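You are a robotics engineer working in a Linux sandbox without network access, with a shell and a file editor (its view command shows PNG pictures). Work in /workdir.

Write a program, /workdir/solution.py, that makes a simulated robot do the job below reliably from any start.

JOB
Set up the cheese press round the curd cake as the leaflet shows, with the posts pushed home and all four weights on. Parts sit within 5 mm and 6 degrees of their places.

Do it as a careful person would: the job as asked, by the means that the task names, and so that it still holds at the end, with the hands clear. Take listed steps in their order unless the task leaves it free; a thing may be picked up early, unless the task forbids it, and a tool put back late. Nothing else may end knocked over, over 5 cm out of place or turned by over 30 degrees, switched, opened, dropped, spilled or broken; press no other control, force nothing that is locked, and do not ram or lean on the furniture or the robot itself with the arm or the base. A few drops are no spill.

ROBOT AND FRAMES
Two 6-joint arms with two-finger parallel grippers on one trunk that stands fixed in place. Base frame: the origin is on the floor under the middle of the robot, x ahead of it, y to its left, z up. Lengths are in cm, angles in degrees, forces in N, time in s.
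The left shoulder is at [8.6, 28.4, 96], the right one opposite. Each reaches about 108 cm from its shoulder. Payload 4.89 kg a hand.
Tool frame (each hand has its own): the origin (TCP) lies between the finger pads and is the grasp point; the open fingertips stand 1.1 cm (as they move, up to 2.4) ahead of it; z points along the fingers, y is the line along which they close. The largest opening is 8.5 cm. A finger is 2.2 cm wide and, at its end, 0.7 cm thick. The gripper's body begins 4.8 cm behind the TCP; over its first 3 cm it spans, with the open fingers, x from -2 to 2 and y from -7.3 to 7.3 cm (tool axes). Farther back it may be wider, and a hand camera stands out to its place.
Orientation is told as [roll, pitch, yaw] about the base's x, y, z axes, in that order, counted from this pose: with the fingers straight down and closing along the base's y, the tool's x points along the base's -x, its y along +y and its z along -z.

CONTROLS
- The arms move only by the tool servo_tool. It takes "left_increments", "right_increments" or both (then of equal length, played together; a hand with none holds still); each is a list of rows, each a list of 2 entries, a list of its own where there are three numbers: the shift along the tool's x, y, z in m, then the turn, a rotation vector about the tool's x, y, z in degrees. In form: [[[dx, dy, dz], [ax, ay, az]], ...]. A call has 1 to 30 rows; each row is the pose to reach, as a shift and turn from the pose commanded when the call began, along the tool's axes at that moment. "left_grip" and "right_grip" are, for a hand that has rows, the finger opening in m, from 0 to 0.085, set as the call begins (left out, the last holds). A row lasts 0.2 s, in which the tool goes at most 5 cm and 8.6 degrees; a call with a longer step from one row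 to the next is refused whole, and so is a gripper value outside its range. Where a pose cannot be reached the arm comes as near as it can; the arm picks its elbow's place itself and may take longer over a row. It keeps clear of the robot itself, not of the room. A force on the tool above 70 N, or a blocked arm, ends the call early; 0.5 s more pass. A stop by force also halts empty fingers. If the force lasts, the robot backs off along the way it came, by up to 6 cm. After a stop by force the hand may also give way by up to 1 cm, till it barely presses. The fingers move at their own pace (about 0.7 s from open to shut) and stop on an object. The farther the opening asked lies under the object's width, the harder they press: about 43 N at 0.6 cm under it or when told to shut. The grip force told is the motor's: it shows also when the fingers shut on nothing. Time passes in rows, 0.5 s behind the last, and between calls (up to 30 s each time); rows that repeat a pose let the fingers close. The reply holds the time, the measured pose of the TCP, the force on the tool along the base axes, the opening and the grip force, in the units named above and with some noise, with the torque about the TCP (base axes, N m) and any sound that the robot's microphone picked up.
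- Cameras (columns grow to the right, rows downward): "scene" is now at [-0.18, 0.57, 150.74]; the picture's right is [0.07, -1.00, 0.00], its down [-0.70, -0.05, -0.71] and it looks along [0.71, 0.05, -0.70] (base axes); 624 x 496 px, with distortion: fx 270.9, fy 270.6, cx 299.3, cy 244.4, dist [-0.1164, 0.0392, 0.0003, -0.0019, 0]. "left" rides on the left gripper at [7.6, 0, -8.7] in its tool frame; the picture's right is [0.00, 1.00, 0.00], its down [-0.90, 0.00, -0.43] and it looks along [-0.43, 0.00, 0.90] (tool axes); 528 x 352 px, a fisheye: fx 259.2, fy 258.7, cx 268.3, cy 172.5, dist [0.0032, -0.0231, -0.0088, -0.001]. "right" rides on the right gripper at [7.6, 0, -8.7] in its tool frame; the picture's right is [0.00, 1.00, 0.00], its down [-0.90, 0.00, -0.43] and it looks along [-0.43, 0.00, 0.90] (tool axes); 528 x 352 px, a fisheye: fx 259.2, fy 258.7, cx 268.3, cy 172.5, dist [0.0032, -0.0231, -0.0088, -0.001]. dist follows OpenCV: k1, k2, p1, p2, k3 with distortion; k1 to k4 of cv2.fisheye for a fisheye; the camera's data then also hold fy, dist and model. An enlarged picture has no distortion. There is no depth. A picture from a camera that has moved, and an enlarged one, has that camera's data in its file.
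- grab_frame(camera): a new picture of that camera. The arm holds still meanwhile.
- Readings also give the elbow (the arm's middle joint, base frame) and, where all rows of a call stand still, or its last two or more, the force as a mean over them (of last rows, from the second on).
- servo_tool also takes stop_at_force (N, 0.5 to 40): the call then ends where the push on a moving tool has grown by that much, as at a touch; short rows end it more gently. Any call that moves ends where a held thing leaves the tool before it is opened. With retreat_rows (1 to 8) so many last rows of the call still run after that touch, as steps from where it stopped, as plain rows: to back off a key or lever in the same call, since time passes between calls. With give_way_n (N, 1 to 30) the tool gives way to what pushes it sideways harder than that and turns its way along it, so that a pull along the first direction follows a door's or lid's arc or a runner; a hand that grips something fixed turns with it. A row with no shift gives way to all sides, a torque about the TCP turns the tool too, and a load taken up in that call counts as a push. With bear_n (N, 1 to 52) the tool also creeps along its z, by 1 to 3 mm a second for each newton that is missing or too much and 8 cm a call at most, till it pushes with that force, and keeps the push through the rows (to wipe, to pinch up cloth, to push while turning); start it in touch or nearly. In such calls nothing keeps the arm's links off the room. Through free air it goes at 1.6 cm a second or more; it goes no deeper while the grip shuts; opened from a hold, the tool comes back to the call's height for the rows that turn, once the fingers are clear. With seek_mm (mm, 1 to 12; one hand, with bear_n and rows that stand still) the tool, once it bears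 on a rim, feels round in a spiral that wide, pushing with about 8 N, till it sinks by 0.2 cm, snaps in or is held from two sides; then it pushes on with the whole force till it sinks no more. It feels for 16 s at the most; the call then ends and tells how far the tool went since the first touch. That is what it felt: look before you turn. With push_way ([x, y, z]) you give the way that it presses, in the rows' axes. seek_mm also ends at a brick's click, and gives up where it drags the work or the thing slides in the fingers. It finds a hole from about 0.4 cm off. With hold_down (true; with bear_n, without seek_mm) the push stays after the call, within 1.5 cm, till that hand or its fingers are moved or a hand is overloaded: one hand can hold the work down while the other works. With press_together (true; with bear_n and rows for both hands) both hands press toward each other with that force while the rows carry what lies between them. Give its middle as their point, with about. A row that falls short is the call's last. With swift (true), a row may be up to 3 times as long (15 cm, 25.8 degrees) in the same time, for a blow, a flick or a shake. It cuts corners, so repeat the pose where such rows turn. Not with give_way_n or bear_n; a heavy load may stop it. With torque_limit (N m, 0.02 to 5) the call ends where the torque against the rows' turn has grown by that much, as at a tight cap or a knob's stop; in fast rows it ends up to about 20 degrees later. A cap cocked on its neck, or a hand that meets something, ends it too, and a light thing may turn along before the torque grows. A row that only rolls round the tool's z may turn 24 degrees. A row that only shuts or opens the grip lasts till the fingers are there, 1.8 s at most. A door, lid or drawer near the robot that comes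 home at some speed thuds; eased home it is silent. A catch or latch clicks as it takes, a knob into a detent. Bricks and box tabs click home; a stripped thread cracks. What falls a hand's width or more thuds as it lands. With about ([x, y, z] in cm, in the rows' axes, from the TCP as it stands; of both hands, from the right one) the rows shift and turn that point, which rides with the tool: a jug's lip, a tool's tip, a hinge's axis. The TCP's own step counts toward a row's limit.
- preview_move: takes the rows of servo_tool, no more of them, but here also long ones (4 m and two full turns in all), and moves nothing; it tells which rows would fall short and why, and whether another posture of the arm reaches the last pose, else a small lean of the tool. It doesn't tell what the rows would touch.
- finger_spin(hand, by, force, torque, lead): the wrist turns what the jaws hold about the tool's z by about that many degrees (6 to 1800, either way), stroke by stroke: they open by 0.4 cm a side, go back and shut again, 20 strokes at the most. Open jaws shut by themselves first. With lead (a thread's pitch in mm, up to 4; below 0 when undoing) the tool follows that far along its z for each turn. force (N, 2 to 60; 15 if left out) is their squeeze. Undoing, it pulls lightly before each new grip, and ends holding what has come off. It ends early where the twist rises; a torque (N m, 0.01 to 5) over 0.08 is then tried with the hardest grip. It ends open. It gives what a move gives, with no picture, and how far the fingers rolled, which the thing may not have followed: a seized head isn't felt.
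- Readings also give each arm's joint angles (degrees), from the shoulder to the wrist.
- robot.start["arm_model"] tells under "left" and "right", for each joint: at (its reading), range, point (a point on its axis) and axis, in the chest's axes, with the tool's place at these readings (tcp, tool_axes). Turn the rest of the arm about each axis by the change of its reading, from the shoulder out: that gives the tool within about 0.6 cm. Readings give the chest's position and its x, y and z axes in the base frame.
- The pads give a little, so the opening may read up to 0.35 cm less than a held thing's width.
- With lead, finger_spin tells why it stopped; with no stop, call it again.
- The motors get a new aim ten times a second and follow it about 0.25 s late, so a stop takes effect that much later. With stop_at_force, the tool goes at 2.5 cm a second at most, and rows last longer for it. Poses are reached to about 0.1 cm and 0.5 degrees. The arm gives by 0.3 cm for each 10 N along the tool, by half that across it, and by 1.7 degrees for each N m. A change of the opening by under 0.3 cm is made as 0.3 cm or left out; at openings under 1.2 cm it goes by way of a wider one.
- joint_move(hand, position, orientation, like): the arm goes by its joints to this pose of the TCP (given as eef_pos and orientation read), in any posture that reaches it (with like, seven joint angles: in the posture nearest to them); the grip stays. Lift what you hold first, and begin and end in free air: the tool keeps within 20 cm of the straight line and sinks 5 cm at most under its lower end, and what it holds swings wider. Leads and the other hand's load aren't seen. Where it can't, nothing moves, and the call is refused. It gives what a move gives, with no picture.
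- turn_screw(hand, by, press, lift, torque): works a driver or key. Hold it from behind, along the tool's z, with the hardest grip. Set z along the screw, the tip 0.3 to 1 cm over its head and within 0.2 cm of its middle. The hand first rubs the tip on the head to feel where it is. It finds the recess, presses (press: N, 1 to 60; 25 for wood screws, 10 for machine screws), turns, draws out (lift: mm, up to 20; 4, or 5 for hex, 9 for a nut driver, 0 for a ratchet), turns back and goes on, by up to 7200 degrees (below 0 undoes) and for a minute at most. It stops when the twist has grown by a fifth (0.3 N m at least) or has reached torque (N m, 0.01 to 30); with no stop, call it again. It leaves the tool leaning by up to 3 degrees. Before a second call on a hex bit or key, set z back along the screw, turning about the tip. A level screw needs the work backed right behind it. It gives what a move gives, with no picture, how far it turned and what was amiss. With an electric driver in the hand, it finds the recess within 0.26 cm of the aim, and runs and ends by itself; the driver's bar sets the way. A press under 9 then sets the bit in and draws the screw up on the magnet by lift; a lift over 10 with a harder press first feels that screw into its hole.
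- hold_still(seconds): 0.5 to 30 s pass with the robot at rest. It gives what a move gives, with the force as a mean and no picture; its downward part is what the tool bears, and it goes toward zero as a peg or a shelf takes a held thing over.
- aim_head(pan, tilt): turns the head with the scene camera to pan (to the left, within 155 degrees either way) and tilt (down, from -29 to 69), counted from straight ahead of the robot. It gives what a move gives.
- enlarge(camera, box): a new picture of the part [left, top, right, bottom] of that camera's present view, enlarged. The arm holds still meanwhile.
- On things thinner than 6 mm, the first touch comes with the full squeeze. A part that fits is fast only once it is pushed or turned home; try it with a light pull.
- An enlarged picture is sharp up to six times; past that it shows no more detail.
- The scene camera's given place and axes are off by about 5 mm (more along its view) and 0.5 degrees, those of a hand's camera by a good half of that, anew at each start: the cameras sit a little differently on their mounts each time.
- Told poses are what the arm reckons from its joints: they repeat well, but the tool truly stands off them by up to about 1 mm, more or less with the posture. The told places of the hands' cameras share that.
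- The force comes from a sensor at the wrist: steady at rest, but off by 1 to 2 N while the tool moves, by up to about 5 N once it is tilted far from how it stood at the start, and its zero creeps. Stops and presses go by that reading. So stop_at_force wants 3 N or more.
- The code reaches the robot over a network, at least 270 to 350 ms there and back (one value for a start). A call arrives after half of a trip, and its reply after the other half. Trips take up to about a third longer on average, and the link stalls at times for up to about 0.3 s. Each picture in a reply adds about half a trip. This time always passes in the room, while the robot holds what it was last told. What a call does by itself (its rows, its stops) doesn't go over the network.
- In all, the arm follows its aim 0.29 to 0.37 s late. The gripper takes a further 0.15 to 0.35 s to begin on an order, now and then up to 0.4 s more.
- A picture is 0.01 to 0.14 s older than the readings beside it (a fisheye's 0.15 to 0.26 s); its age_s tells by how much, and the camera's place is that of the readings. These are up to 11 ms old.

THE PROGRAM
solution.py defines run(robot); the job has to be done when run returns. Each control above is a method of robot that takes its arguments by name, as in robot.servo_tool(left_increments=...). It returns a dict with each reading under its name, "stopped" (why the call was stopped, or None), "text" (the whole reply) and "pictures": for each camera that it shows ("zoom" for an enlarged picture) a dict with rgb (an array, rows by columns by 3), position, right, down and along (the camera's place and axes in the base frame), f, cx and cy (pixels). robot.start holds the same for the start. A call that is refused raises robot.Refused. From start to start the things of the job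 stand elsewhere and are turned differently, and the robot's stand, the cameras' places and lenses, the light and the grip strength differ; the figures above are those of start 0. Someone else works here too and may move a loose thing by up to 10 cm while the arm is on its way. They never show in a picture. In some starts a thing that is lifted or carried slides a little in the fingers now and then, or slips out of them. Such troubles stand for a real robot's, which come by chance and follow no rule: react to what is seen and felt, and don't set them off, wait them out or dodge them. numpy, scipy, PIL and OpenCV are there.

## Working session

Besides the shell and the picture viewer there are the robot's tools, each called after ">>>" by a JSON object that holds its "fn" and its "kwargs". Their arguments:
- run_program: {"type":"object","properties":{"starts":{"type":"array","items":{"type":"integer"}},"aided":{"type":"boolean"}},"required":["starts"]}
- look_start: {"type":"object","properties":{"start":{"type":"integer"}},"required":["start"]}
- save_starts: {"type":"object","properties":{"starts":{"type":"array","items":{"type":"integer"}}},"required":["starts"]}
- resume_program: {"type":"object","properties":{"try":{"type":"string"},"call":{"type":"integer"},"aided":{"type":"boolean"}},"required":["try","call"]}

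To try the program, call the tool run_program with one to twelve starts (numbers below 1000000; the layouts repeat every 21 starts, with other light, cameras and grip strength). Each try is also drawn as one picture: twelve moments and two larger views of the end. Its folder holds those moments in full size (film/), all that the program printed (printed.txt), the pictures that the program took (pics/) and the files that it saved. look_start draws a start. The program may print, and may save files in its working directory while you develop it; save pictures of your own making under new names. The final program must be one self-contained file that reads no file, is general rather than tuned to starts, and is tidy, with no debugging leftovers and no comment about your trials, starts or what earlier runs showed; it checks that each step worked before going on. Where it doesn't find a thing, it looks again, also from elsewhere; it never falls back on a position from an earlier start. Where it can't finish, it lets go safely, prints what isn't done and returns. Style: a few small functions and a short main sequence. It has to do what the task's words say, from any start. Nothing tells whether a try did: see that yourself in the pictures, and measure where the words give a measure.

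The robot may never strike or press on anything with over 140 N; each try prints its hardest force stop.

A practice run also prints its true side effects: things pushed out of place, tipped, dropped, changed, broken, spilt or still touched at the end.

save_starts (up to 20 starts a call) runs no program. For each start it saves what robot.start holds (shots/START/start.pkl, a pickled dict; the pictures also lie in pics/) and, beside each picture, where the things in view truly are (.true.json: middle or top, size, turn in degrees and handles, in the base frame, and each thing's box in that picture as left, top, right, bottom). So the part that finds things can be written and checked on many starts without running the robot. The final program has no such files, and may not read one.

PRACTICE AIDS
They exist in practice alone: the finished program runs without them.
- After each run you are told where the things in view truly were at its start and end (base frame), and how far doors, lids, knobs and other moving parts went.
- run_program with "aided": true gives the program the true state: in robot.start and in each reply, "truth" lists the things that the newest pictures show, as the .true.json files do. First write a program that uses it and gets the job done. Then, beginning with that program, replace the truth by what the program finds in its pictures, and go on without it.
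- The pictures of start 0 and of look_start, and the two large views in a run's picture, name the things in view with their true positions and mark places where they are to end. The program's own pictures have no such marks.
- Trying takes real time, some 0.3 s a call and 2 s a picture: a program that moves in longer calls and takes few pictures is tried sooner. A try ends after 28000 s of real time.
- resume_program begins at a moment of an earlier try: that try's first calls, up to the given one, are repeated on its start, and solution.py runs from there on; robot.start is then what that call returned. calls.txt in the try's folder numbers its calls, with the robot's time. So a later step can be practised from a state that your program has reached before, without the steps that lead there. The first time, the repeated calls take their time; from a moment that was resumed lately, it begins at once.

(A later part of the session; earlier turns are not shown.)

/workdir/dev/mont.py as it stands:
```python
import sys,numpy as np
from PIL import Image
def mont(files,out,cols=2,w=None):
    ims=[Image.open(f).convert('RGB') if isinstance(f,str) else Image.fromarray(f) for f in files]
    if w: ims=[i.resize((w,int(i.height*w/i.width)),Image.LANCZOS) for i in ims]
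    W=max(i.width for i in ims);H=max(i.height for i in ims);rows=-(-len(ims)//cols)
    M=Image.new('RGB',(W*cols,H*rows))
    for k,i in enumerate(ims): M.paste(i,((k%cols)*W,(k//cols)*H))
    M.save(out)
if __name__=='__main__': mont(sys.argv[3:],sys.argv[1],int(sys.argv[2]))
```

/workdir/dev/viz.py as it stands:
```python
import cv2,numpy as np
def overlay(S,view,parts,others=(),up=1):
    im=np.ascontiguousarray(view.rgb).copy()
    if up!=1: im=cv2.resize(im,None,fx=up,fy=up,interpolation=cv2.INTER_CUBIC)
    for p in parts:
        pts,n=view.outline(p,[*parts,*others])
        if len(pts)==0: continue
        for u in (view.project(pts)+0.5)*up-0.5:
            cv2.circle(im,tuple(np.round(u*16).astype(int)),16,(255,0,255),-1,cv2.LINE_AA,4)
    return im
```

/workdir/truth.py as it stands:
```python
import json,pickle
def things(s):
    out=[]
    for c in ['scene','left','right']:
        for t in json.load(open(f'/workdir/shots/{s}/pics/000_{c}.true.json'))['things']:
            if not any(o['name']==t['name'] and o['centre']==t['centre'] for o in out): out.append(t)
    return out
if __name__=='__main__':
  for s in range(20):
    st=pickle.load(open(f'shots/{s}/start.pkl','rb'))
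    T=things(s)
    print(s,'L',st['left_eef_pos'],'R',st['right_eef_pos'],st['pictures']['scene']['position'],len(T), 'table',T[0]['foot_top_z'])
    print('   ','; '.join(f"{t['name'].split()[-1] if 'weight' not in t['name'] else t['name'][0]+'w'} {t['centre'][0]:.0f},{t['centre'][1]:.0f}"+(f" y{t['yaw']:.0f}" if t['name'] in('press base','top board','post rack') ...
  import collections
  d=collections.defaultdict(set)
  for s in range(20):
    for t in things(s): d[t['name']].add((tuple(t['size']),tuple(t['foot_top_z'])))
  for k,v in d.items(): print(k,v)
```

>>> {"fn": "run_program", "kwargs": {"starts": [20,63,64,65,66,67,68,69,70,71,72,73], "aided": false}}

```text
start 20: the program ran to its end; ended at 1480 s after 669 calls; force stops 0; side effects: none; picture: runs/069_start20/film.png
truly, at the start (base frame, cm): press base middle [81.5, 9.9, 76.0], turned -79.0 degrees; whey pan middle [105.0, 33.7, 75.0], turned -88.0 degrees; curd cake middle [86.0, 36.2, 76.9], turned 94.0 degrees; cheese mould middle [66.4, 31.9, 77.7], turned -136.0 degrees; follower middle [97.3, 20.0, 75.8], turned -143.0 degrees; pusher block middle [85.1, -5.5, 76.5], turned 77.0 degrees; top board middle [91.2, -20.4, 80.1], turned 96.0 degrees; large weight middle [67.9, 10.0, 75.4], turned 2.0 degrees; large weight middle [64.1, -19.2, 75.4], turned -3.0 degrees; small weight middle [77.5, -8.3, 75.0], turned -71.0 degrees; small weight middle [69.7, -32.3, 75.0], turned -93.0 degrees; press post middle [75.1, 49.2, 84.4], turned -55.0 degrees; press post middle [80.1, 52.6, 84.4], turned -55.0 degrees; press post middle [78.5, 44.3, 84.4], turned -55.0 degrees; press post middle [83.5, 47.7, 84.4], turned -55.0 degrees; post rack middle [79.3, 48.4, 76.2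], turned -55.0 degrees
truly, at the end (base frame, cm): press base middle [81.5, 9.9, 76.0], turned -79.0 degrees; whey pan middle [81.5, 9.9, 78.2], turned -111.0 degrees; curd cake middle [81.4, 9.8, 80.4], turned 61.0 degrees; cheese mould middle [81.5, 9.9, 81.3], turned -148.0 degrees; follower middle [81.5, 9.9, 84.7], turned -155.0 degrees; pusher block middle [81.5, 10.0, 86.6], turned 86.0 degrees; top board middle [81.5, 10.0, 95.2], turned 101.0 degrees; large weight middle [81.5, 10.0, 92.0], turned -3.0 degrees; large weight middle [81.5, 10.0, 94.8], turned 27.0 degrees; small weight middle [81.5, 10.0, 99.3], turned -57.0 degrees; small weight middle [81.5, 9.9, 97.2], turned -62.0 degrees; press post middle [87.8, 4.4, 84.6], turned -86.0 degrees; press post middle [77.8, 2.5, 84.6], turned -91.0 degrees; press post middle [85.3, 17.4, 84.6], turned -73.0 degrees; press post middle [75.3, 15.4, 84.6], turned -79.0 degrees
Trouble with the large weight: the left arm did not get to its goal: stopped in row 8 (left hand): the held thing left the tool; the commanded pose is now the measured one.
The cheese press is set up.

start 63: the program ran to its end; ended at 1363 s after 617 calls; force stops 0; side effects: none; picture: runs/069_start63/film.png
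truly, at the start (base frame, cm): press base middle [85.9, 7.6, 76.0], turned -91.0 degrees; whey pan middle [71.5, 29.2, 75.0], turned 86.0 degrees; curd cake middle [96.9, 38.0, 76.5], turned -106.0 degrees; cheese mould middle [104.2, 57.2, 77.7], turned 101.0 degrees; follower middle [66.3, 10.0, 75.8], turned 15.0 degrees; pusher block middle [72.1, 18.4, 76.5], turned 69.0 degrees; top board middle [91.0, -18.4, 80.1], turned -86.0 degrees; large weight middle [68.7, -14.9, 75.4], turned -170.0 degrees; large weight middle [80.0, -33.8, 75.4], turned 74.0 degrees; small weight middle [74.0, -0.1, 75.0], turned -96.0 degrees; small weight middle [65.4, -2.4, 75.0], turned 80.0 degrees; press post middle [77.6, 50.5, 84.4], turned -125.0 degrees; press post middle [82.5, 47.0, 84.4], turned -125.0 degrees; press post middle [74.1, 45.6, 84.4], turned -125.0 degrees; press post middle [79.0, 42.1, 84.4], turned -125.0 degrees; post rack middle [78.3, 46.3, 76.2], turned -125.0 degrees
truly, at the end (base frame, cm): press base middle [85.9, 7.6, 76.0], turned -91.0 degrees; whey pan middle [85.8, 7.6, 78.2], turned 68.0 degrees; curd cake middle [85.9, 7.7, 80.4], turned -142.0 degrees; cheese mould middle [85.9, 7.7, 81.3], turned 70.0 degrees; follower middle [85.9, 7.7, 84.7], turned 8.0 degrees; pusher block middle [85.8, 7.7, 86.6], turned 63.0 degrees; top board middle [85.9, 7.7, 95.2], turned -91.0 degrees; large weight middle [85.8, 7.7, 92.0], turned -152.0 degrees; large weight middle [85.9, 7.7, 94.8], turned 103.0 degrees; small weight middle [85.9, 7.6, 99.3], turned -90.0 degrees; small weight middle [85.9, 7.6, 97.2], turned 79.0 degrees; press post middle [90.9, 1.0, 84.6], turned -163.0 degrees; press post middle [80.7, 1.1, 84.6], turned -156.0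 degrees; press post middle [91.1, 14.2, 84.6], turned -151.0 degrees; press post middle [80.9, 14.3, 84.6], turned -145.0 degrees
The cheese press is set up.

start 64: the program ran to its end; ended at 1722 s after 738 calls; force stops 0; side effects: none; picture: runs/069_start64/film.png
truly, at the start (base frame, cm): press base middle [87.1, 6.3, 76.0], turned 89.0 degrees; whey pan middle [70.6, 22.5, 75.0], turned 12.0 degrees; curd cake middle [99.6, 13.6, 76.5], turned 77.0 degrees; cheese mould middle [68.9, 38.4, 77.7], turned 103.0 degrees; follower middle [70.8, 1.1, 75.8], turned -93.0 degrees; pusher block middle [68.2, -9.2, 76.5], turned 2.0 degrees; top board middle [85.8, -18.9, 80.1], turned 4.0 degrees; large weight middle [69.1, -18.5, 75.4], turned 57.0 degrees; large weight middle [71.2, -32.9, 75.4], turned -98.0 degrees; small weight middle [71.7, -41.2, 75.0], turned 127.0 degrees; small weight middle [84.3, -33.0, 75.0], turned 57.0 degrees; press post middle [83.4, 44.9, 84.4], turned -88.0 degrees; press post middle [89.4, 45.1, 84.4], turned -88.0 degrees; press post middle [83.6, 38.9, 84.4], turned -88.0 degrees; press post middle [89.6, 39.1, 84.4], turned -88.0 degrees; curd saucer middle [86.0, 27.0, 74.3], turned -90.0 degrees
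truly, at the end (base frame, cm): press base middle [87.1, 6.3, 76.0], turned 89.0 degrees; whey pan middle [87.1, 6.3, 78.2], turned -3.0 degrees; curd cake middle [87.1, 6.2, 80.4], turned 70.0 degrees; cheese mould middle [87.2, 6.3, 81.3], turned 70.0 degrees; follower middle [87.2, 6.3, 84.7], turned -88.0 degrees; pusher block middle [87.2, 6.3, 86.6], turned 15.0 degrees; top board middle [87.1, 6.4, 95.2], turned 89.0 degrees; large weight middle [87.1, 6.3, 92.0], turned 75.0 degrees; large weight middle [87.1, 6.4, 94.8], turned -75.0 degrees; small weight middle [87.0, 6.4, 97.2], turned 162.0 degrees; small weight middle [87.1, 6.3, 99.3], turned 87.0 degrees; press post middle [92.3, 12.8, 84.6], turned -109.0 degrees; press post middle [82.1, 13.0, 84.6], turned -109.0 degrees; press post middle [92.1, -0.4, 84.6], turned -115.0 degrees; press post middle [81.9, -0.2, 84.6], turned -115.0 degrees
Trouble with the block: the left arm did not get to its goal: stopped in row 5 (left hand): the held thing left the tool; the commanded pose is now the measured one.
Trouble with the large weight: the right arm did not get to its goal: stopped in row 8 (right hand): the held thing left the tool; the commanded pose is now the measured one.
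The cheese press is set up.

start 65: the program ran to its end; ended at 1687 s after 730 calls; force stops 0; side effects: none; picture: runs/069_start65/film.png
truly, at the start (base frame, cm): press base middle [87.5, 3.9, 76.0], turned -102.0 degrees; whey pan middle [72.6, 21.6, 75.0], turned -94.0 degrees; curd cake middle [99.9, 24.4, 76.5], turned 12.0 degrees; cheese mould middle [67.8, 39.9, 77.7], turned -132.0 degrees; follower middle [71.1, 2.3, 75.8], turned 156.0 degrees; pusher block middle [75.3, -15.5, 76.5], turned 160.0 degrees; top board middle [91.9, -32.0, 80.1], turned 153.0 degrees; large weight middle [99.2, -13.8, 75.4], turned -161.0 degrees; large weight middle [68.7, -30.7, 75.4], turned 51.0 degrees; small weight middle [66.2, -13.7, 75.0], turned 153.0 degrees; small weight middle [85.5, -48.1, 75.0], turned 93.0 degrees; press post middle [87.8, 42.7, 84.4], turned -69.0 degrees; press post middle [93.4, 44.9, 84.4], turned -69.0 degrees; press post middle [89.9, 37.1, 84.4], turned -69.0 degrees; press post middle [95.5, 39.3, 84.4], turned -69.0 degrees
truly, at the end (base frame, cm): press base middle [87.5, 3.9, 76.0], turned -102.0 degrees; whey pan middle [87.6, 3.9, 78.2], turned -109.0 degrees; cheese mould middle [87.6, 3.9, 81.3], turned -156.0 degrees; follower middle [87.7, 3.9, 84.7], turned 162.0 degrees; pusher block middle [87.6, 3.9, 86.6], turned 171.0 degrees; top board middle [87.4, 3.9, 95.2], turned -102.0 degrees; large weight middle [87.4, 3.9, 94.8], turned -149.0 degrees; large weight middle [87.5, 4.0, 92.0], turned 75.0 degrees; small weight middle [87.4, 3.9, 97.2], turned 144.0 degrees; small weight middle [87.4, 3.9, 99.3], turned 129.0 degrees; press post middle [93.9, 9.3, 84.6], turned -90.0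 degrees; press post middle [83.9, 11.4, 84.6], turned -90.0 degrees; press post middle [91.1, -3.6, 84.6], turned -99.0 degrees; press post middle [81.2, -1.5, 84.6], turned -96.0 degrees
Trouble with the pan: the pan is not where it was seen.
Trouble with the small weight: the left arm did not get to its goal: stopped in row 9 (left hand): the held thing left the tool; the commanded pose is now the measured one.
The cheese press is set up.

start 66: the program ran to its end; ended at 1715 s after 747 calls; force stops 0; side effects: none; picture: runs/069_start66/film.png
truly, at the start (base frame, cm): press base middle [86.7, 8.6, 76.0], turned -156.0 degrees; whey pan middle [65.8, 27.8, 75.0], turned 161.0 degrees; curd cake middle [78.3, 32.1, 76.5], turned 176.0 degrees; cheese mould middle [103.9, 54.3, 77.7], turned -108.0 degrees; follower middle [67.5, 2.8, 75.8], turned 83.0 degrees; pusher block middle [75.4, -8.8, 76.5], turned -142.0 degrees; top board middle [91.8, -17.7, 80.1], turned -108.0 degrees; large weight middle [75.7, -30.4, 75.4], turned -15.0 degrees; large weight middle [84.3, -33.9, 75.4], turned 75.0 degrees; small weight middle [77.2, -16.1, 75.0], turned 5.0 degrees; small weight middle [69.5, -42.1, 75.0], turned 145.0 degrees; press post middle [75.2, 49.3, 84.4], turned -102.0 degrees; press post middle [81.1, 48.1, 84.4], turned -102.0 degrees; press post middle [74.0, 43.4, 84.4], turned -102.0 degrees; press post middle [79.9, 42.2, 84.4], turned -102.0 degrees
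truly, at the end (base frame, cm): press base middle [86.7, 8.6, 76.0], turned -156.0 degrees; whey pan middle [86.7, 8.6, 78.2], turned 141.0 degrees; cheese mould middle [86.6, 8.7, 81.3], turned -128.0 degrees; follower middle [86.6, 8.7, 84.7], turned 83.0 degrees; pusher block middle [86.6, 8.7, 86.6], turned -129.0 degrees; top board middle [86.6, 8.6, 95.2], turned -156.0 degrees; large weight middle [86.5, 8.6, 92.0], turned 15.0 degrees; large weight middle [86.5, 8.6, 94.8], turned 100.0 degrees; small weight middle [86.5, 8.6, 99.3], turned 28.0 degrees; small weight middle [86.5, 8.7, 97.2], turned -179.0 degrees; press post middle [90.6, 16.0, 84.6], turned -132.0 degrees; press post middle [78.6, 10.6, 84.6], turned -132.0 degrees; press post middle [94.8, 6.7, 84.6], turned -126.0 degrees; press post middle [82.7, 1.3, 84.6], turned -133.0 degrees
Trouble with the board: the right arm did not get to its goal: stopped in row 10 (right hand): the held thing left the tool; the commanded pose is now the measured one.
Trouble with the small weight: the left arm did not get to its goal: stopped in row 7 (left hand): the held thing left the tool; the commanded pose is now the measured one.
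The cheese press is set up.

start 67: the program ran to its end; ended at 1548 s after 674 calls; force stops 0; side effects: none; picture: runs/069_start67/film.png
truly, at the start (base frame, cm): press base middle [80.1, -6.5, 76.0], turned -93.0 degrees; whey pan middle [70.0, 11.6, 75.0], turned 95.0 degrees; curd cake middle [93.6, 17.8, 76.9], turned -104.0 degrees; cheese mould middle [69.5, 35.5, 77.7], turned -126.0 degrees; follower middle [66.7, 0.8, 75.8], turned -70.0 degrees; pusher block middle [97.5, -8.8, 76.5], turned 74.0 degrees; top board middle [93.4, -34.7, 80.1], turned -82.0 degrees; large weight middle [74.8, -30.3, 75.4], turned 89.0 degrees; large weight middle [62.5, -18.7, 75.4], turned -139.0 degrees; small weight middle [77.0, -38.1, 75.0], turned 117.0 degrees; small weight middle [78.7, -22.4, 75.0], turned -171.0 degrees; press post middle [84.5, 37.0, 84.4], turned -102.0 degrees; press post middle [90.3, 35.8, 84.4], turned -102.0 degrees; press post middle [83.2, 31.1, 84.4], turned -102.0 degrees; press post middle [89.1, 29.9, 84.4], turned -102.0 degrees; post rack middle [86.8, 33.5, 76.2], turned -102.0 degrees
truly, at the end (base frame, cm): press base middle [80.1, -6.5, 76.0], turned -93.0 degrees; whey pan middle [80.2, -6.5, 78.2], turned 80.0 degrees; curd cake middle [80.2, -6.6, 80.4], turned -131.0 degrees; cheese mould middle [80.2, -6.6, 81.3], turned -159.0 degrees; follower middle [80.3, -6.6, 84.7], turned -79.0 degrees; top board middle [80.2, -6.6, 95.2], turned -93.0 degrees; large weight middle [80.1, -6.6, 94.8], turned 103.0 degrees; large weight middle [80.2, -6.5, 92.0], turned -130.0 degrees; small weight middle [80.2, -6.6, 97.2], turned 143.0 degrees; small weight middle [80.1, -6.6, 99.3],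 turned -153.0 degrees; press post middle [84.8, -13.4, 84.6], turned -135.0 degrees; press post middle [74.6, -12.8, 84.6], turned -138.0 degrees; press post middle [85.6, -0.2, 84.6], turned -129.0 degrees; press post middle [75.4, 0.4, 84.6], turned -123.0 degrees
Trouble with the board: the right arm did not get to its goal: stopped in row 10 (right hand): the held thing left the tool; the commanded pose is now the measured one.
The cheese press is set up.

start 68: the program ran to its end; ended at 447 s after 158 calls; force stops 0; side effects: none; picture: runs/069_start68/film.png
truly, at the start (base frame, cm): press base middle [86.1, -6.7, 76.0], turned -88.0 degrees; whey pan middle [75.0, 13.1, 75.0], turned -85.0 degrees; curd cake middle [103.5, 11.6, 76.5], turned 19.0 degrees; cheese mould middle [71.3, 26.9, 77.7], turned -95.0 degrees; follower middle [71.1, -5.8, 75.8], turned -127.0 degrees; pusher block middle [100.0, -12.8, 76.5], turned -139.0 degrees; top board middle [93.8, -26.0, 80.1], turned 177.0 degrees; large weight middle [77.3, -29.8, 75.4], turned -24.0 degrees; large weight middle [91.3, -47.8, 75.4], turned -3.0 degrees; small weight middle [73.2, -15.2, 75.0], turned 139.0 degrees; small weight middle [82.6, -40.4, 75.0], turned 111.0 degrees; press post middle [84.4, 41.8, 84.4], turned -113.0 degrees; press post middle [90.0, 39.5, 84.4], turned -113.0 degrees; press post middle [82.1, 36.3, 84.4], turned -113.0 degrees; press post middle [87.6, 33.9, 84.4], turned -113.0 degrees; post rack middle [86.0, 37.9, 76.2], turned -113.0 degrees
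truly, at the end (base frame, cm): press base middle [86.1, -6.7, 76.0], turned -88.0 degrees; whey pan middle [86.1, -6.7, 78.2], turned -104.0 degrees; curd cake middle [111.5, 17.5, 76.5], turned 19.0 degrees; cheese mould middle [71.3, 26.9, 77.7], turned -95.0 degrees; follower middle [71.1, -5.8, 75.8], turned -127.0 degrees; pusher block middle [100.0, -12.8, 76.5], turned -139.0 degrees; top board middle [93.8, -26.0, 80.1], turned 177.0 degrees; large weight middle [77.3, -29.8, 75.4], turned -24.0 degrees; large weight middle [91.3, -47.8, 75.4], turned -3.0 degrees; small weight middle [73.2, -15.2, 75.0], turned 139.0 degrees; small weight middle [82.6, -40.4, 75.0], turned 111.0 degrees; press post middle [84.4, 41.8, 84.4], turned -113.0 degrees; press post middle [90.0, 39.5, 84.4], turned -113.0 degrees; press post middle [82.1, 36.3, 84.4], turned -113.0 degrees; press post middle [87.6, 33.9, 84.4], turned -113.0 degrees
Trouble with the curd: the curd is not where it was seen.
Trouble with the curd: no way was found to bring the curd.
Trouble with the curd: no way was found to bring the curd.
Trouble with the curd: no way was found to bring the curd.
Trouble with the curd: no way was found to bring the curd.
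Trouble with the curd: no way was found to bring the curd.
Stopped: the curd could not be put in its place.
Not done: curd, mould, follower, block, post, post, post, post, board, large weight, large weight, small weight, small weight.

start 69: the program ran to its end; ended at 1360 s after 606 calls; force stops 0; side effects: none; picture: runs/069_start69/film.png
truly, at the start (base frame, cm): press base middle [86.4, -7.8, 76.0], turned 95.0 degrees; whey pan middle [68.2, 0.4, 75.0], turned -25.0 degrees; curd cake middle [104.2, 7.5, 76.9], turned 108.0 degrees; cheese mould middle [75.8, 12.9, 77.7], turned -159.0 degrees; follower middle [68.1, 32.0, 75.8], turned -26.0 degrees; pusher block middle [66.3, -21.5, 76.5], turned -37.0 degrees; top board middle [82.0, -33.8, 80.1], turned -170.0 degrees; large weight middle [66.0, -31.5, 75.4], turned -166.0 degrees; large weight middle [68.3, -54.2, 75.4], turned 80.0 degrees; small weight middle [76.7, -57.5, 75.0], turned -167.0 degrees; small weight middle [85.7, -56.1, 75.0], turned 165.0 degrees; press post middle [85.6, 33.8, 84.4], turned -126.0 degrees; press post middle [90.4, 30.3, 84.4], turned -126.0 degrees; press post middle [82.0, 29.0, 84.4], turned -126.0 degrees; press post middle [86.9, 25.4, 84.4], turned -126.0 degrees
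truly, at the end (base frame, cm): press base middle [86.4, -7.8, 76.0], turned 95.0 degrees; whey pan middle [86.4, -7.8, 78.2], turned -29.0 degrees; curd cake middle [86.4, -7.8, 80.4], turned 113.0 degrees; cheese mould middle [86.4, -7.8, 81.3], turned -171.0 degrees; follower middle [86.5, -7.8, 84.7], turned -50.0 degrees; pusher block middle [86.5, -7.8, 86.6], turned -31.0 degrees; top board middle [86.3, -7.8, 95.2], turned -85.0 degrees; large weight middle [86.3, -7.8, 92.0], turned -143.0 degrees; large weight middle [86.3, -7.8, 94.8], turned 115.0 degrees; small weight middle [86.3, -7.7, 97.2], turned -126.0 degrees; small weight middle [86.2, -7.7, 99.3], turned -160.0 degrees; press post middle [90.9, -0.7, 84.6], turned -151.0 degrees; press post middle [80.7, -1.6, 84.6], turned -152.0 degrees; press post middle [92.1, -13.9, 84.6], turned -156.0 degrees; press post middle [81.9, -14.8, 84.6], turned -151.0 degrees
The cheese press is set up.

start 70: the program ran to its end; ended at 1344 s after 601 calls; force stops 0; side effects: none; picture: runs/069_start70/film.png
truly, at the start (base frame, cm): press base middle [79.6, -8.5, 76.0], turned -99.0 degrees; whey pan middle [97.4, -3.3, 75.0], turned -12.0 degrees; curd cake middle [98.2, 31.4, 76.5], turned -64.0 degrees; cheese mould middle [70.4, 23.6, 77.7], turned -39.0 degrees; follower middle [64.6, 1.2, 75.8], turned -57.0 degrees; pusher block middle [75.1, 11.0, 76.5], turned -116.0 degrees; top board middle [89.4, -31.3, 80.1], turned 30.0 degrees; large weight middle [82.4, -46.3, 75.4], turned 0.0 degrees; large weight middle [71.8, -30.3, 75.4], turned 8.0 degrees; small weight middle [75.4, -62.5, 75.0], turned 114.0 degrees; small weight middle [80.5, -55.2, 75.0],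 turned -99.0 degrees; press post middle [80.0, 29.6, 84.4], turned -84.0 degrees; press post middle [86.0, 30.3, 84.4], turned -84.0 degrees; press post middle [80.7, 23.7, 84.4], turned -84.0 degrees; press post middle [86.7, 24.4, 84.4], turned -84.0 degrees
truly, at the end (base frame, cm): press base middle [79.6, -8.5, 76.0], turned -99.0 degrees; whey pan middle [79.6, -8.5, 78.2], turned -17.0 degrees; curd cake middle [79.6, -8.4, 80.4], turned -91.0 degrees; cheese mould middle [79.6, -8.5, 81.3], turned -59.0 degrees; follower middle [79.6, -8.5, 84.7], turned -54.0 degrees; pusher block middle [79.6, -8.6, 86.6], turned -131.0 degrees; top board middle [79.7, -8.6, 95.2], turned 82.0 degrees; large weight middle [79.7, -8.6, 94.8], turned 28.0 degrees; large weight middle [79.7, -8.5, 92.0], turned 24.0 degrees; small weight middle [79.7, -8.6, 97.2], turned 160.0 degrees; small weight middle [79.6, -8.5, 99.3], turned -65.0 degrees; press post middle [85.7, -2.8, 84.6], turned -105.0 degrees; press post middle [75.6, -1.2, 84.6], turned -105.0 degrees; press post middle [83.7, -15.8, 84.6], turned -112.0 degrees; press post middle [73.6, -14.3, 84.6], turned -111.0 degrees
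The cheese press is set up.

start 71: the program ran to its end; ended at 1447 s after 649 calls; force stops 0; side effects: none; picture: runs/069_start71/film.png
truly, at the start (base frame, cm): press base middle [79.6, -5.7, 76.0], turned -82.0 degrees; whey pan middle [70.0, 13.7, 75.0], turned 58.0 degrees; curd cake middle [92.9, 36.2, 76.5], turned 48.0 degrees; cheese mould middle [66.0, 29.9, 77.7], turned 68.0 degrees; follower middle [97.0, 8.3, 75.8], turned -119.0 degrees; pusher block middle [69.5, -28.5, 76.5], turned -52.0 degrees; top board middle [93.1, -32.4, 80.1], turned -87.0 degrees; large weight middle [66.3, -17.5, 75.4], turned 96.0 degrees; large weight middle [85.3, -48.5, 75.4], turned -105.0 degrees; small weight middle [71.9, -39.7, 75.0], turned -88.0 degrees; small weight middle [67.1, -50.3, 75.0], turned -129.0 degrees; press post middle [78.8, 38.0, 84.4], turned -122.0 degrees; press post middle [83.9, 34.8, 84.4], turned -122.0 degrees; press post middle [75.6, 32.9, 84.4], turned -122.0 degrees; press post middle [80.6, 29.7, 84.4], turned -122.0 degrees
truly, at the end (base frame, cm): press base middle [79.6, -5.7, 76.0], turned -82.0 degrees; whey pan middle [79.7, -5.7, 78.2], turned 41.0 degrees; curd cake middle [79.7, -5.7, 80.4], turned 20.0 degrees; cheese mould middle [79.8, -5.6, 81.3], turned 29.0 degrees; follower middle [79.8, -5.5, 84.7], turned -129.0 degrees; pusher block middle [79.8, -5.6, 86.6], turned -37.0 degrees; top board middle [79.6, -5.6, 95.2], turned -82.0 degrees; large weight middle [79.6, -5.7, 92.0], turned 98.0 degrees; large weight middle [79.6, -5.6, 94.8], turned -72.0 degrees; small weight middle [79.6, -5.6, 99.3], turned -61.0 degrees; small weight middle [79.6, -5.6, 97.2], turned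 -91.0 degrees; press post middle [83.7, 1.6, 84.6], turned -148.0 degrees; press post middle [73.6, 0.1, 84.6], turned -148.0 degrees; press post middle [85.6, -11.5, 84.6], turned -148.0 degrees; press post middle [75.5, -12.9, 84.6], turned -154.0 degrees
Trouble with the mould: the mould is not where it was seen.
The cheese press is set up.

start 72: the program ran to its end; ended at 2007 s after 758 calls; force stops 0; side effects: press weight on the floor; picture: runs/069_start72/film.png
truly, at the start (base frame, cm): press base middle [78.0, 1.1, 76.0], turned -92.0 degrees; whey pan middle [70.6, 17.9, 75.0], turned -91.0 degrees; curd cake middle [95.6, 8.6, 76.5], turned -36.0 degrees; cheese mould middle [73.5, 30.6, 77.7], turned 108.0 degrees; follower middle [72.3, -14.8, 75.8], turned 98.0 degrees; pusher block middle [66.1, 5.3, 76.5], turned 28.0 degrees; top board middle [90.1, -32.4, 80.1], turned -88.0 degrees; large weight middle [93.7, -3.4, 75.4], turned 53.0 degrees; large weight middle [67.5, -24.5, 75.4], turned 126.0 degrees; small weight middle [95.7, -17.9, 75.0], turned -50.0 degrees; small weight middle [94.7, -46.9, 75.0], turned -64.0 degrees; press post middle [80.9, 46.3, 84.4], turned -91.0 degrees; press post middle [86.9, 46.3, 84.4], turned -91.0 degrees; press post middle [80.8, 40.3, 84.4], turned -91.0 degrees; press post middle [86.8, 40.3, 84.4], turned -91.0 degrees; post rack middle [83.9, 43.3, 76.2], turned -91.0 degrees
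truly, at the end (base frame, cm): press base middle [78.0, 1.1, 76.0], turned -92.0 degrees; whey pan middle [78.1, 1.1, 78.2], turned -97.0 degrees; curd cake middle [78.0, 1.2, 80.4], turned -47.0 degrees; cheese mould middle [78.0, 1.2, 81.3], turned 88.0 degrees; follower middle [78.0, 1.2, 84.7], turned 108.0 degrees; pusher block middle [78.0, 1.2, 86.6], turned 19.0 degrees; top board middle [78.0, 1.2, 95.2], turned -92.0 degrees; large weight middle [78.0, 1.2, 92.0], turned 33.0 degrees; large weight middle [64.6, -19.4, 1.4], turned -134.0 degrees; small weight middle [95.7, -17.9, 75.0], turned -50.0 degrees; small weight middle [94.7, -46.9, 75.0], turned -64.0 degrees; press post middle [82.9, -5.7, 84.6], turned -131.0 degrees; press post middle [72.7, -5.3, 84.6], turned -128.0 degrees; press post middle [83.4, 7.5, 84.6], turned -116.0 degrees; press post middle [73.2, 7.9, 84.6], turned -116.0 degrees
Trouble with the large weight: the right arm did not get to its goal: stopped in row 7 (right hand): the held thing left the tool; the commanded pose is now the measured one.
Trouble with the large weight: the large weight was not found.
Trouble with the large weight: the large weight was not found.
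Trouble with the large weight: the large weight was not found.
Trouble with the large weight: the large weight was not found.
Trouble with the large weight: the large weight was not found.
Trouble with the large weight: the large weight was not found.
Stopped: the large weight could not be put in its place.
Not done: large weight, small weight, small weight.

start 73: the program ran to its end; ended at 1898 s after 795 calls; force stops 0; side effects: none; picture: runs/069_start73/film.png
truly, at the start (base frame, cm): press base middle [90.1, 3.2, 76.0], turned -54.0 degrees; whey pan middle [67.9, 21.9, 75.0], turned 94.0 degrees; curd cake middle [83.4, 20.4, 77.2], turned -141.0 degrees; cheese mould middle [68.3, 40.6, 77.7], turned 46.0 degrees; follower middle [71.5, -5.1, 75.8], turned -83.0 degrees; pusher block middle [66.3, 11.4, 76.5], turned -149.0 degrees; top board middle [90.1, -23.8, 80.1], turned -94.0 degrees; large weight middle [75.6, -21.5, 75.4], turned -108.0 degrees; large weight middle [73.9, -33.1, 75.4], turned -95.0 degrees; small weight middle [66.1, -33.2, 75.0], turned 10.0 degrees; small weight middle [71.2, -48.0, 75.0], turned -26.0 degrees; press post middle [85.8, 40.5, 84.4], turned -109.0 degrees; press post middle [91.5, 38.6, 84.4], turned -109.0 degrees; press post middle [83.8, 34.8, 84.4], turned -109.0 degrees; press post middle [89.5, 32.9, 84.4], turned -109.0 degrees
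truly, at the end (base frame, cm): press base middle [90.1, 3.2, 76.0], turned -54.0 degrees; whey pan middle [90.2, 3.2, 78.2], turned 78.0 degrees; cheese mould middle [90.3, 3.2, 81.3], turned 21.0 degrees; follower middle [90.3, 3.2, 84.7], turned -70.0 degrees; pusher block middle [90.3, 3.3, 86.6], turned -162.0 degrees; top board middle [90.1, 3.2, 95.2], turned -55.0 degrees; large weight middle [90.1, 3.2, 94.8], turned -90.0 degrees; large weight middle [90.1, 3.2, 92.0], turned -60.0 degrees; small weight middle [90.2, 3.2, 97.2], turned 39.0 degrees; small weight middle [90.1, 3.2, 99.3], turned 15.0 degrees; press post middle [90.4, 11.5, 84.6], turned -132.0 degrees; press post middle [82.1, 5.6, 84.6], turned -129.0 degrees; press post middle [98.1, 0.8, 84.6], turned -133.0 degrees; press post middle [89.8, -5.1, 84.6], turned -141.0 degrees
Trouble with the mould: the hand met something on its way down to the mould.
Trouble with the mould: the left arm did not get to its goal: stopped in row 10 (left hand): the held thing left the tool; the commanded pose is now the measured one.
Trouble with the post: the left arm did not get to its goal: stopped in row 9 (left hand): the held thing left the tool; the commanded pose is now the measured one.
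The cheese press is set up.
```

```bash
cd /workdir; ls runs/069_start72 runs/069_start68; grep -n "left the tool" runs/069_start72/calls.txt | cut -c1-400 | head; cat dev/lib.py | head -80
```

```text
runs/069_start68:
calls.txt
film
film.png
pics
printed.txt
solution.py

runs/069_start72:
calls.txt
film
film.png
pics
printed.txt
solution.py
import pickle,sys,numpy as np,types,glob,cv2
sys.path.insert(0,'/workdir'); sys.path.insert(0,'/workdir/dev')
from truth import things
from viz import overlay
from mont import mont
np.set_printoptions(precision=2,suppress=True,linewidth=170)
def load():
    S=types.ModuleType('S'); sys.modules['S']=S
    for f in sorted(glob.glob('/workdir/src/*.py')): exec(compile(open(f).read(),f,'exec'),S.__dict__)
    return S
NM={'press base':'base','whey pan':'pan','curd cake':'curd','cheese mould':'mould','pusher block':'block','top board':'board','press post':'post','post rack':'rack','curd saucer':'saucer'}
def start(s): return pickle.load(open(f'/workdir/shots/{s}/start.pkl','rb'))
def true_parts(S,T):
    ps=[S.Part(NM.get(t['name'],t['name']),S.pose([*t['centre'][:2],t['centre'][2]-t['size'][2]/2 if t['tilt'] else t['foot_top_z'][0]],S.turn('z',t['yaw']))) for t in T]
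    posts=[p for p in ps if p.kind=='post']
    if len(posts)==4 and not any(p.kind=='rack' for p in ps):
        ps.append(S.Part('rack',S.pose([*np.mean([p.at[:2] for p in posts],0),74],posts[0].T[:3,:3])))
    return ps
from PIL import Image
def load_views(S,run,st='*'):
    d=glob.glob(f'/workdir/runs/{run:03d}_start{st}')[0]
    files=sorted([f for f in glob.glob(d+'/pics/*.png') if not f.split('/')[-1].startswith('000_')],key=lambda f:int(f.split('/')[-1].split('_')[0]))
    out=[]
    for r in pickle.load(open(d+'/views.pkl','rb')):
        v=S.View({**r['data'],'rgb':np.array(Image.open(files[r['pic']-1]).convert('RGB'))},r['mount'],r['balls']); v.rec=r; v.start=int(d.split('start')[-1]); out.append(v)
    return out
SURVEYS=[(int(d[5:8]),int(d.split('start')[1])) for d in sorted(glob.glob('runs/015_*')+glob.glob('runs/016_start1[459]')+glob.glob('runs/016_start7')+glob.glob('runs/02[78]_*')+glob.glob('runs/034_*'))]
def survey_views(S,run,st,final=True):
    d=f'/workdir/runs/{run:03d}_start{st}'
    files=sorted([f for f in glob.glob(d+'/pics/*.png') if not f.split('/')[-1].startswith('000_')],key=lambda f:int(f.split('/')[-1].split('_')[0]))
    R=pickle.load(open(d+'/views.pkl','rb')); out=[]
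    mounts={c:(next(r['mount'] for r in R[11:] if r['camera']==c) if final else np.zeros(6)) for c in ('left','right','scene')}
    for r in R[:11]:
        v=S.View({**r['data'],'rgb':np.array(Image.open(files[r['pic']-1]).convert('RGB'))},mounts[r['camera']],r['balls']); v.rec=r; out.append(v)
    return out,mounts
```

View /workdir/runs/069_start68/film.png

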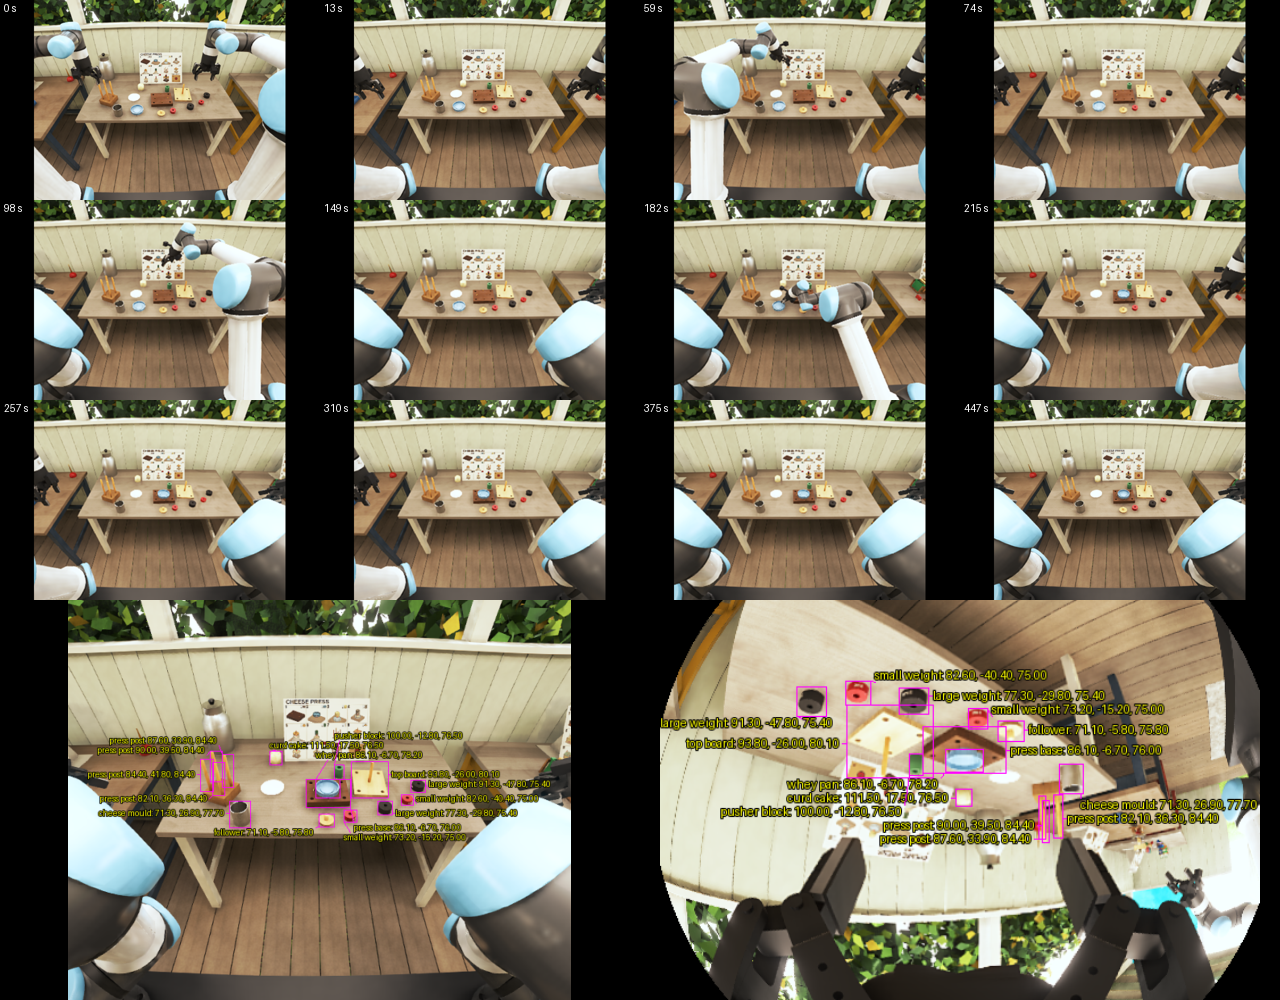

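View /workdir/runs/069_start72/film.png

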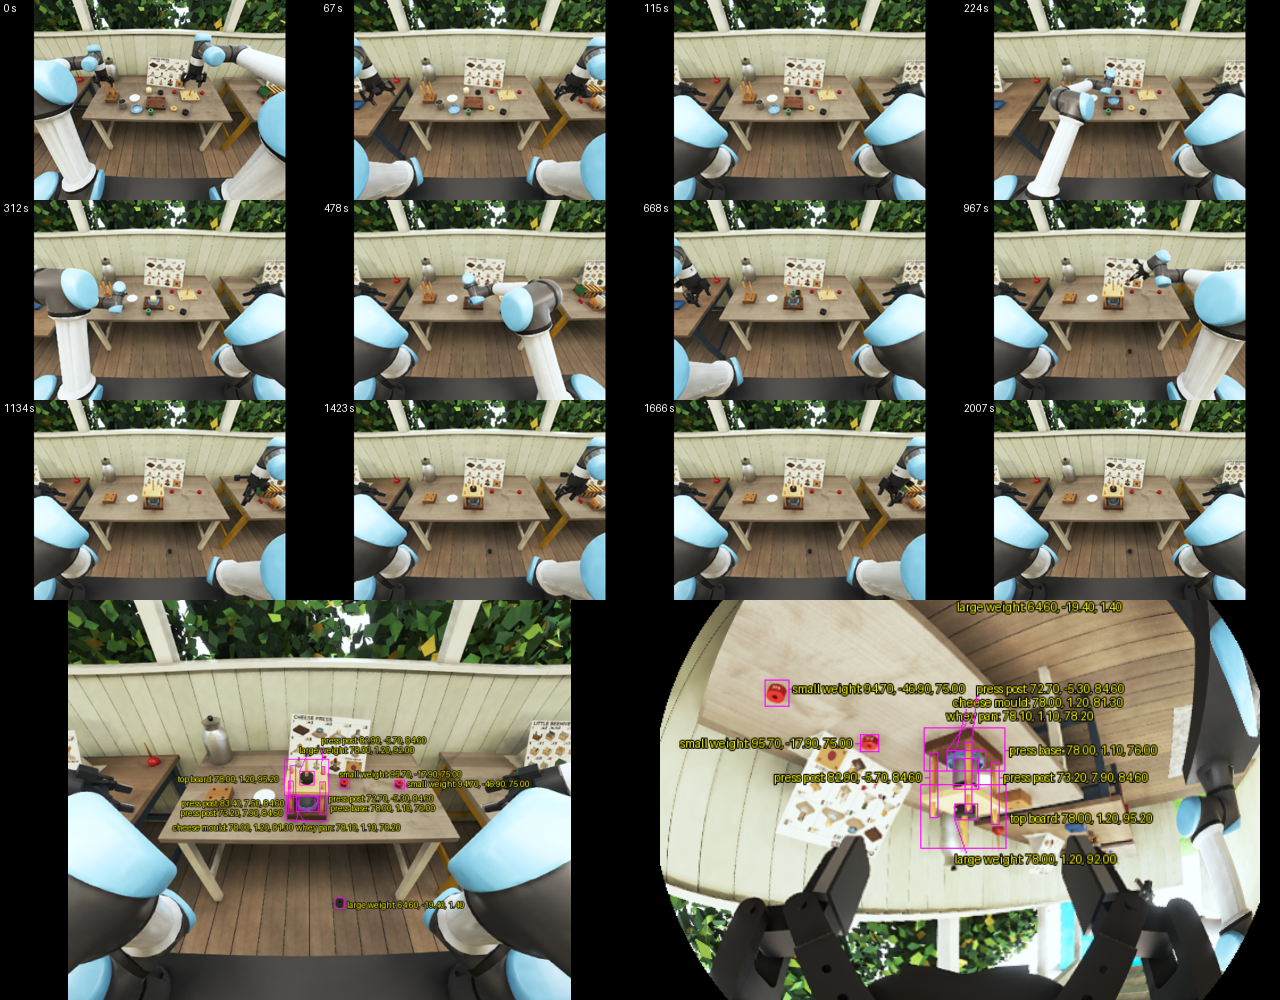

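```bash
cd /workdir && head -c 900 runs/069_start72/calls.txt; echo; grep -n -i "stop\|left the\|thud" runs/069_start72/calls.txt | cut -c1-300 | head; awk 'NR>=440 && NR<=520' runs/069_start72/calls.txt | cut -c1-160; ls runs/069_start72/pics | wc -l; ls dev
```

```text
1 1.8 s servo_tool
2 4.8 s servo_tool
3 6.4 s servo_tool
4 7.8 s servo_tool
5 10.9 s servo_tool
6 12.5 s servo_tool
7 13.8 s aim_head
8 14.1 s grab_frame
9 14.6 s enlarge
10 15.0 s enlarge
11 15.5 s enlarge
12 40.4 s servo_tool
13 40.7 s enlarge
14 44.6 s servo_tool
15 49.8 s servo_tool
16 53.6 s servo_tool
17 53.9 s enlarge
18 57.2 s servo_tool
19 57.5 s enlarge
20 62.2 s servo_tool
21 67.4 s servo_tool
22 72.5 s servo_tool
23 75.7 s servo_tool
24 79.5 s servo_tool
25 79.8 s enlarge
26 83.7 s servo_tool
27 88.8 s servo_tool
28 92.6 s servo_tool
29 92.9 s enlarge
30 96.4 s servo_tool
31 96.7 s enlarge
32 101.5 s servo_tool
33 106.8 s servo_tool
34 112.0 s servo_tool
35 115.2 s servo_tool
36 115.5 s enlarge
37 115.9 s enlarge
38 147.6 s servo_tool
39 149.2 s servo_tool
40 149.5 s enlarge
41 150.0 s enlarge
42 150.4 s enlarge
43 150.9 s enlarge
44 151.3 s enlarge
45 157.0 s servo_tool
46 1
440 933.7 s servo_tool
441 935.0 s servo_tool
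442 935.3 s enlarge
443 936.9 s servo_tool
444 938.2 s servo_tool
445 939.6 s servo_tool
446 942.4 s servo_tool
447 946.2 s servo_tool
448 948.6 s servo_tool
449 950.0 s hold_still
450 951.2 s hold_still
451 952.6 s hold_still
452 953.9 s hold_still
453 955.2 s hold_still
454 956.5 s hold_still
455 960.4 s servo_tool
456 961.7 s hold_still
457 963.0 s hold_still
458 964.3 s hold_still
459 965.6 s hold_still
460 966.9 s hold_still
461 968.2 s hold_still
462 969.6 s hold_still
463 970.9 s hold_still
464 972.2 s hold_still
465 973.5 s hold_still
466 974.8 s hold_still
467 976.1 s hold_still
468 977.6 s servo_tool
469 981.6 s servo_tool
470 983.8 s servo_tool
471 988.9 s servo_tool
472 994.1 s servo_tool
473 997.2 s servo_tool
474 997.5 s enlarge
475 998.0 s enlarge
476 998.5 s enlarge
477 998.9 s enlarge
478 999.4 s enlarge
479 1002.9 s servo_tool
480 1008.0 s servo_tool
481 1011.8 s servo_tool
482 1012.1 s enlarge
483 1016.0 s servo_tool
484 1021.2 s servo_tool
485 1025.0 s servo_tool
486 1025.3 s enlarge
487 1028.8 s servo_tool
488 1029.1 s enlarge
489 1033.8 s servo_tool
490 1039.0 s servo_tool
491 1044.1 s servo_tool
492 1047.3 s servo_tool
493 1050.6 s servo_tool
494 1055.7 s servo_tool
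495 1059.5 s servo_tool
496 1059.8 s enlarge
497 1063.7 s servo_tool
498 1068.9 s servo_tool
499 1072.7 s servo_tool
500 1073.0 s enlarge
501 1076.5 s servo_tool
502 1076.8 s enlarge
503 1081.5 s servo_tool
504 1086.7 s servo_tool
505 1091.8 s servo_tool
506 1095.0 s servo_tool
507 1129.1 s servo_tool
508 1133.7 s servo_tool
509 1135.6 s servo_tool
510 1140.9 s servo_tool
511 1142.5 s servo_tool
512 1142.8 s enlarge
513 1144.4 s servo_tool
514 1145.7 s servo_tool
515 1147.1 s servo_tool
516 1154.0 s servo_tool
517 1155.4 s servo_tool
518 1155.7 s enlarge
519 1158.7 s servo_tool
520 1162.5 s servo_tool
550
armchk.py
btest.py
build.sh
cal.pkl
chk.py
col.py
colours.pkl
crop.py
curdtab.py
dettest.py
dims.py
dims2.py
dims3.py
drop.py
e1.py
e10.py
e11.py
e12.py
e13.py
e2.py
e3.py
e4.py
e5.py
e6.py
e7.py
e8.py
e9.py
expo.py
fall.sh
first.py
ftest.py
fviz.py
grips.py
harness.py
lg.sh
lib.py
mkdrop.sh
mont.py
mtest.py
mtest2.py
mtest3.py
mtest4.py
ortho.py
plantest.py
ptest.py
resume.py
show.py
slides.py
stest.py
sum.sh
t1.py
t2.py
t3.py
t4.py
t5.py
t6.py
t7.py
viz.py
x0.py
x1.py
x2.py
x3.py
x4.py
x5.py
x6.py
x7.py
```

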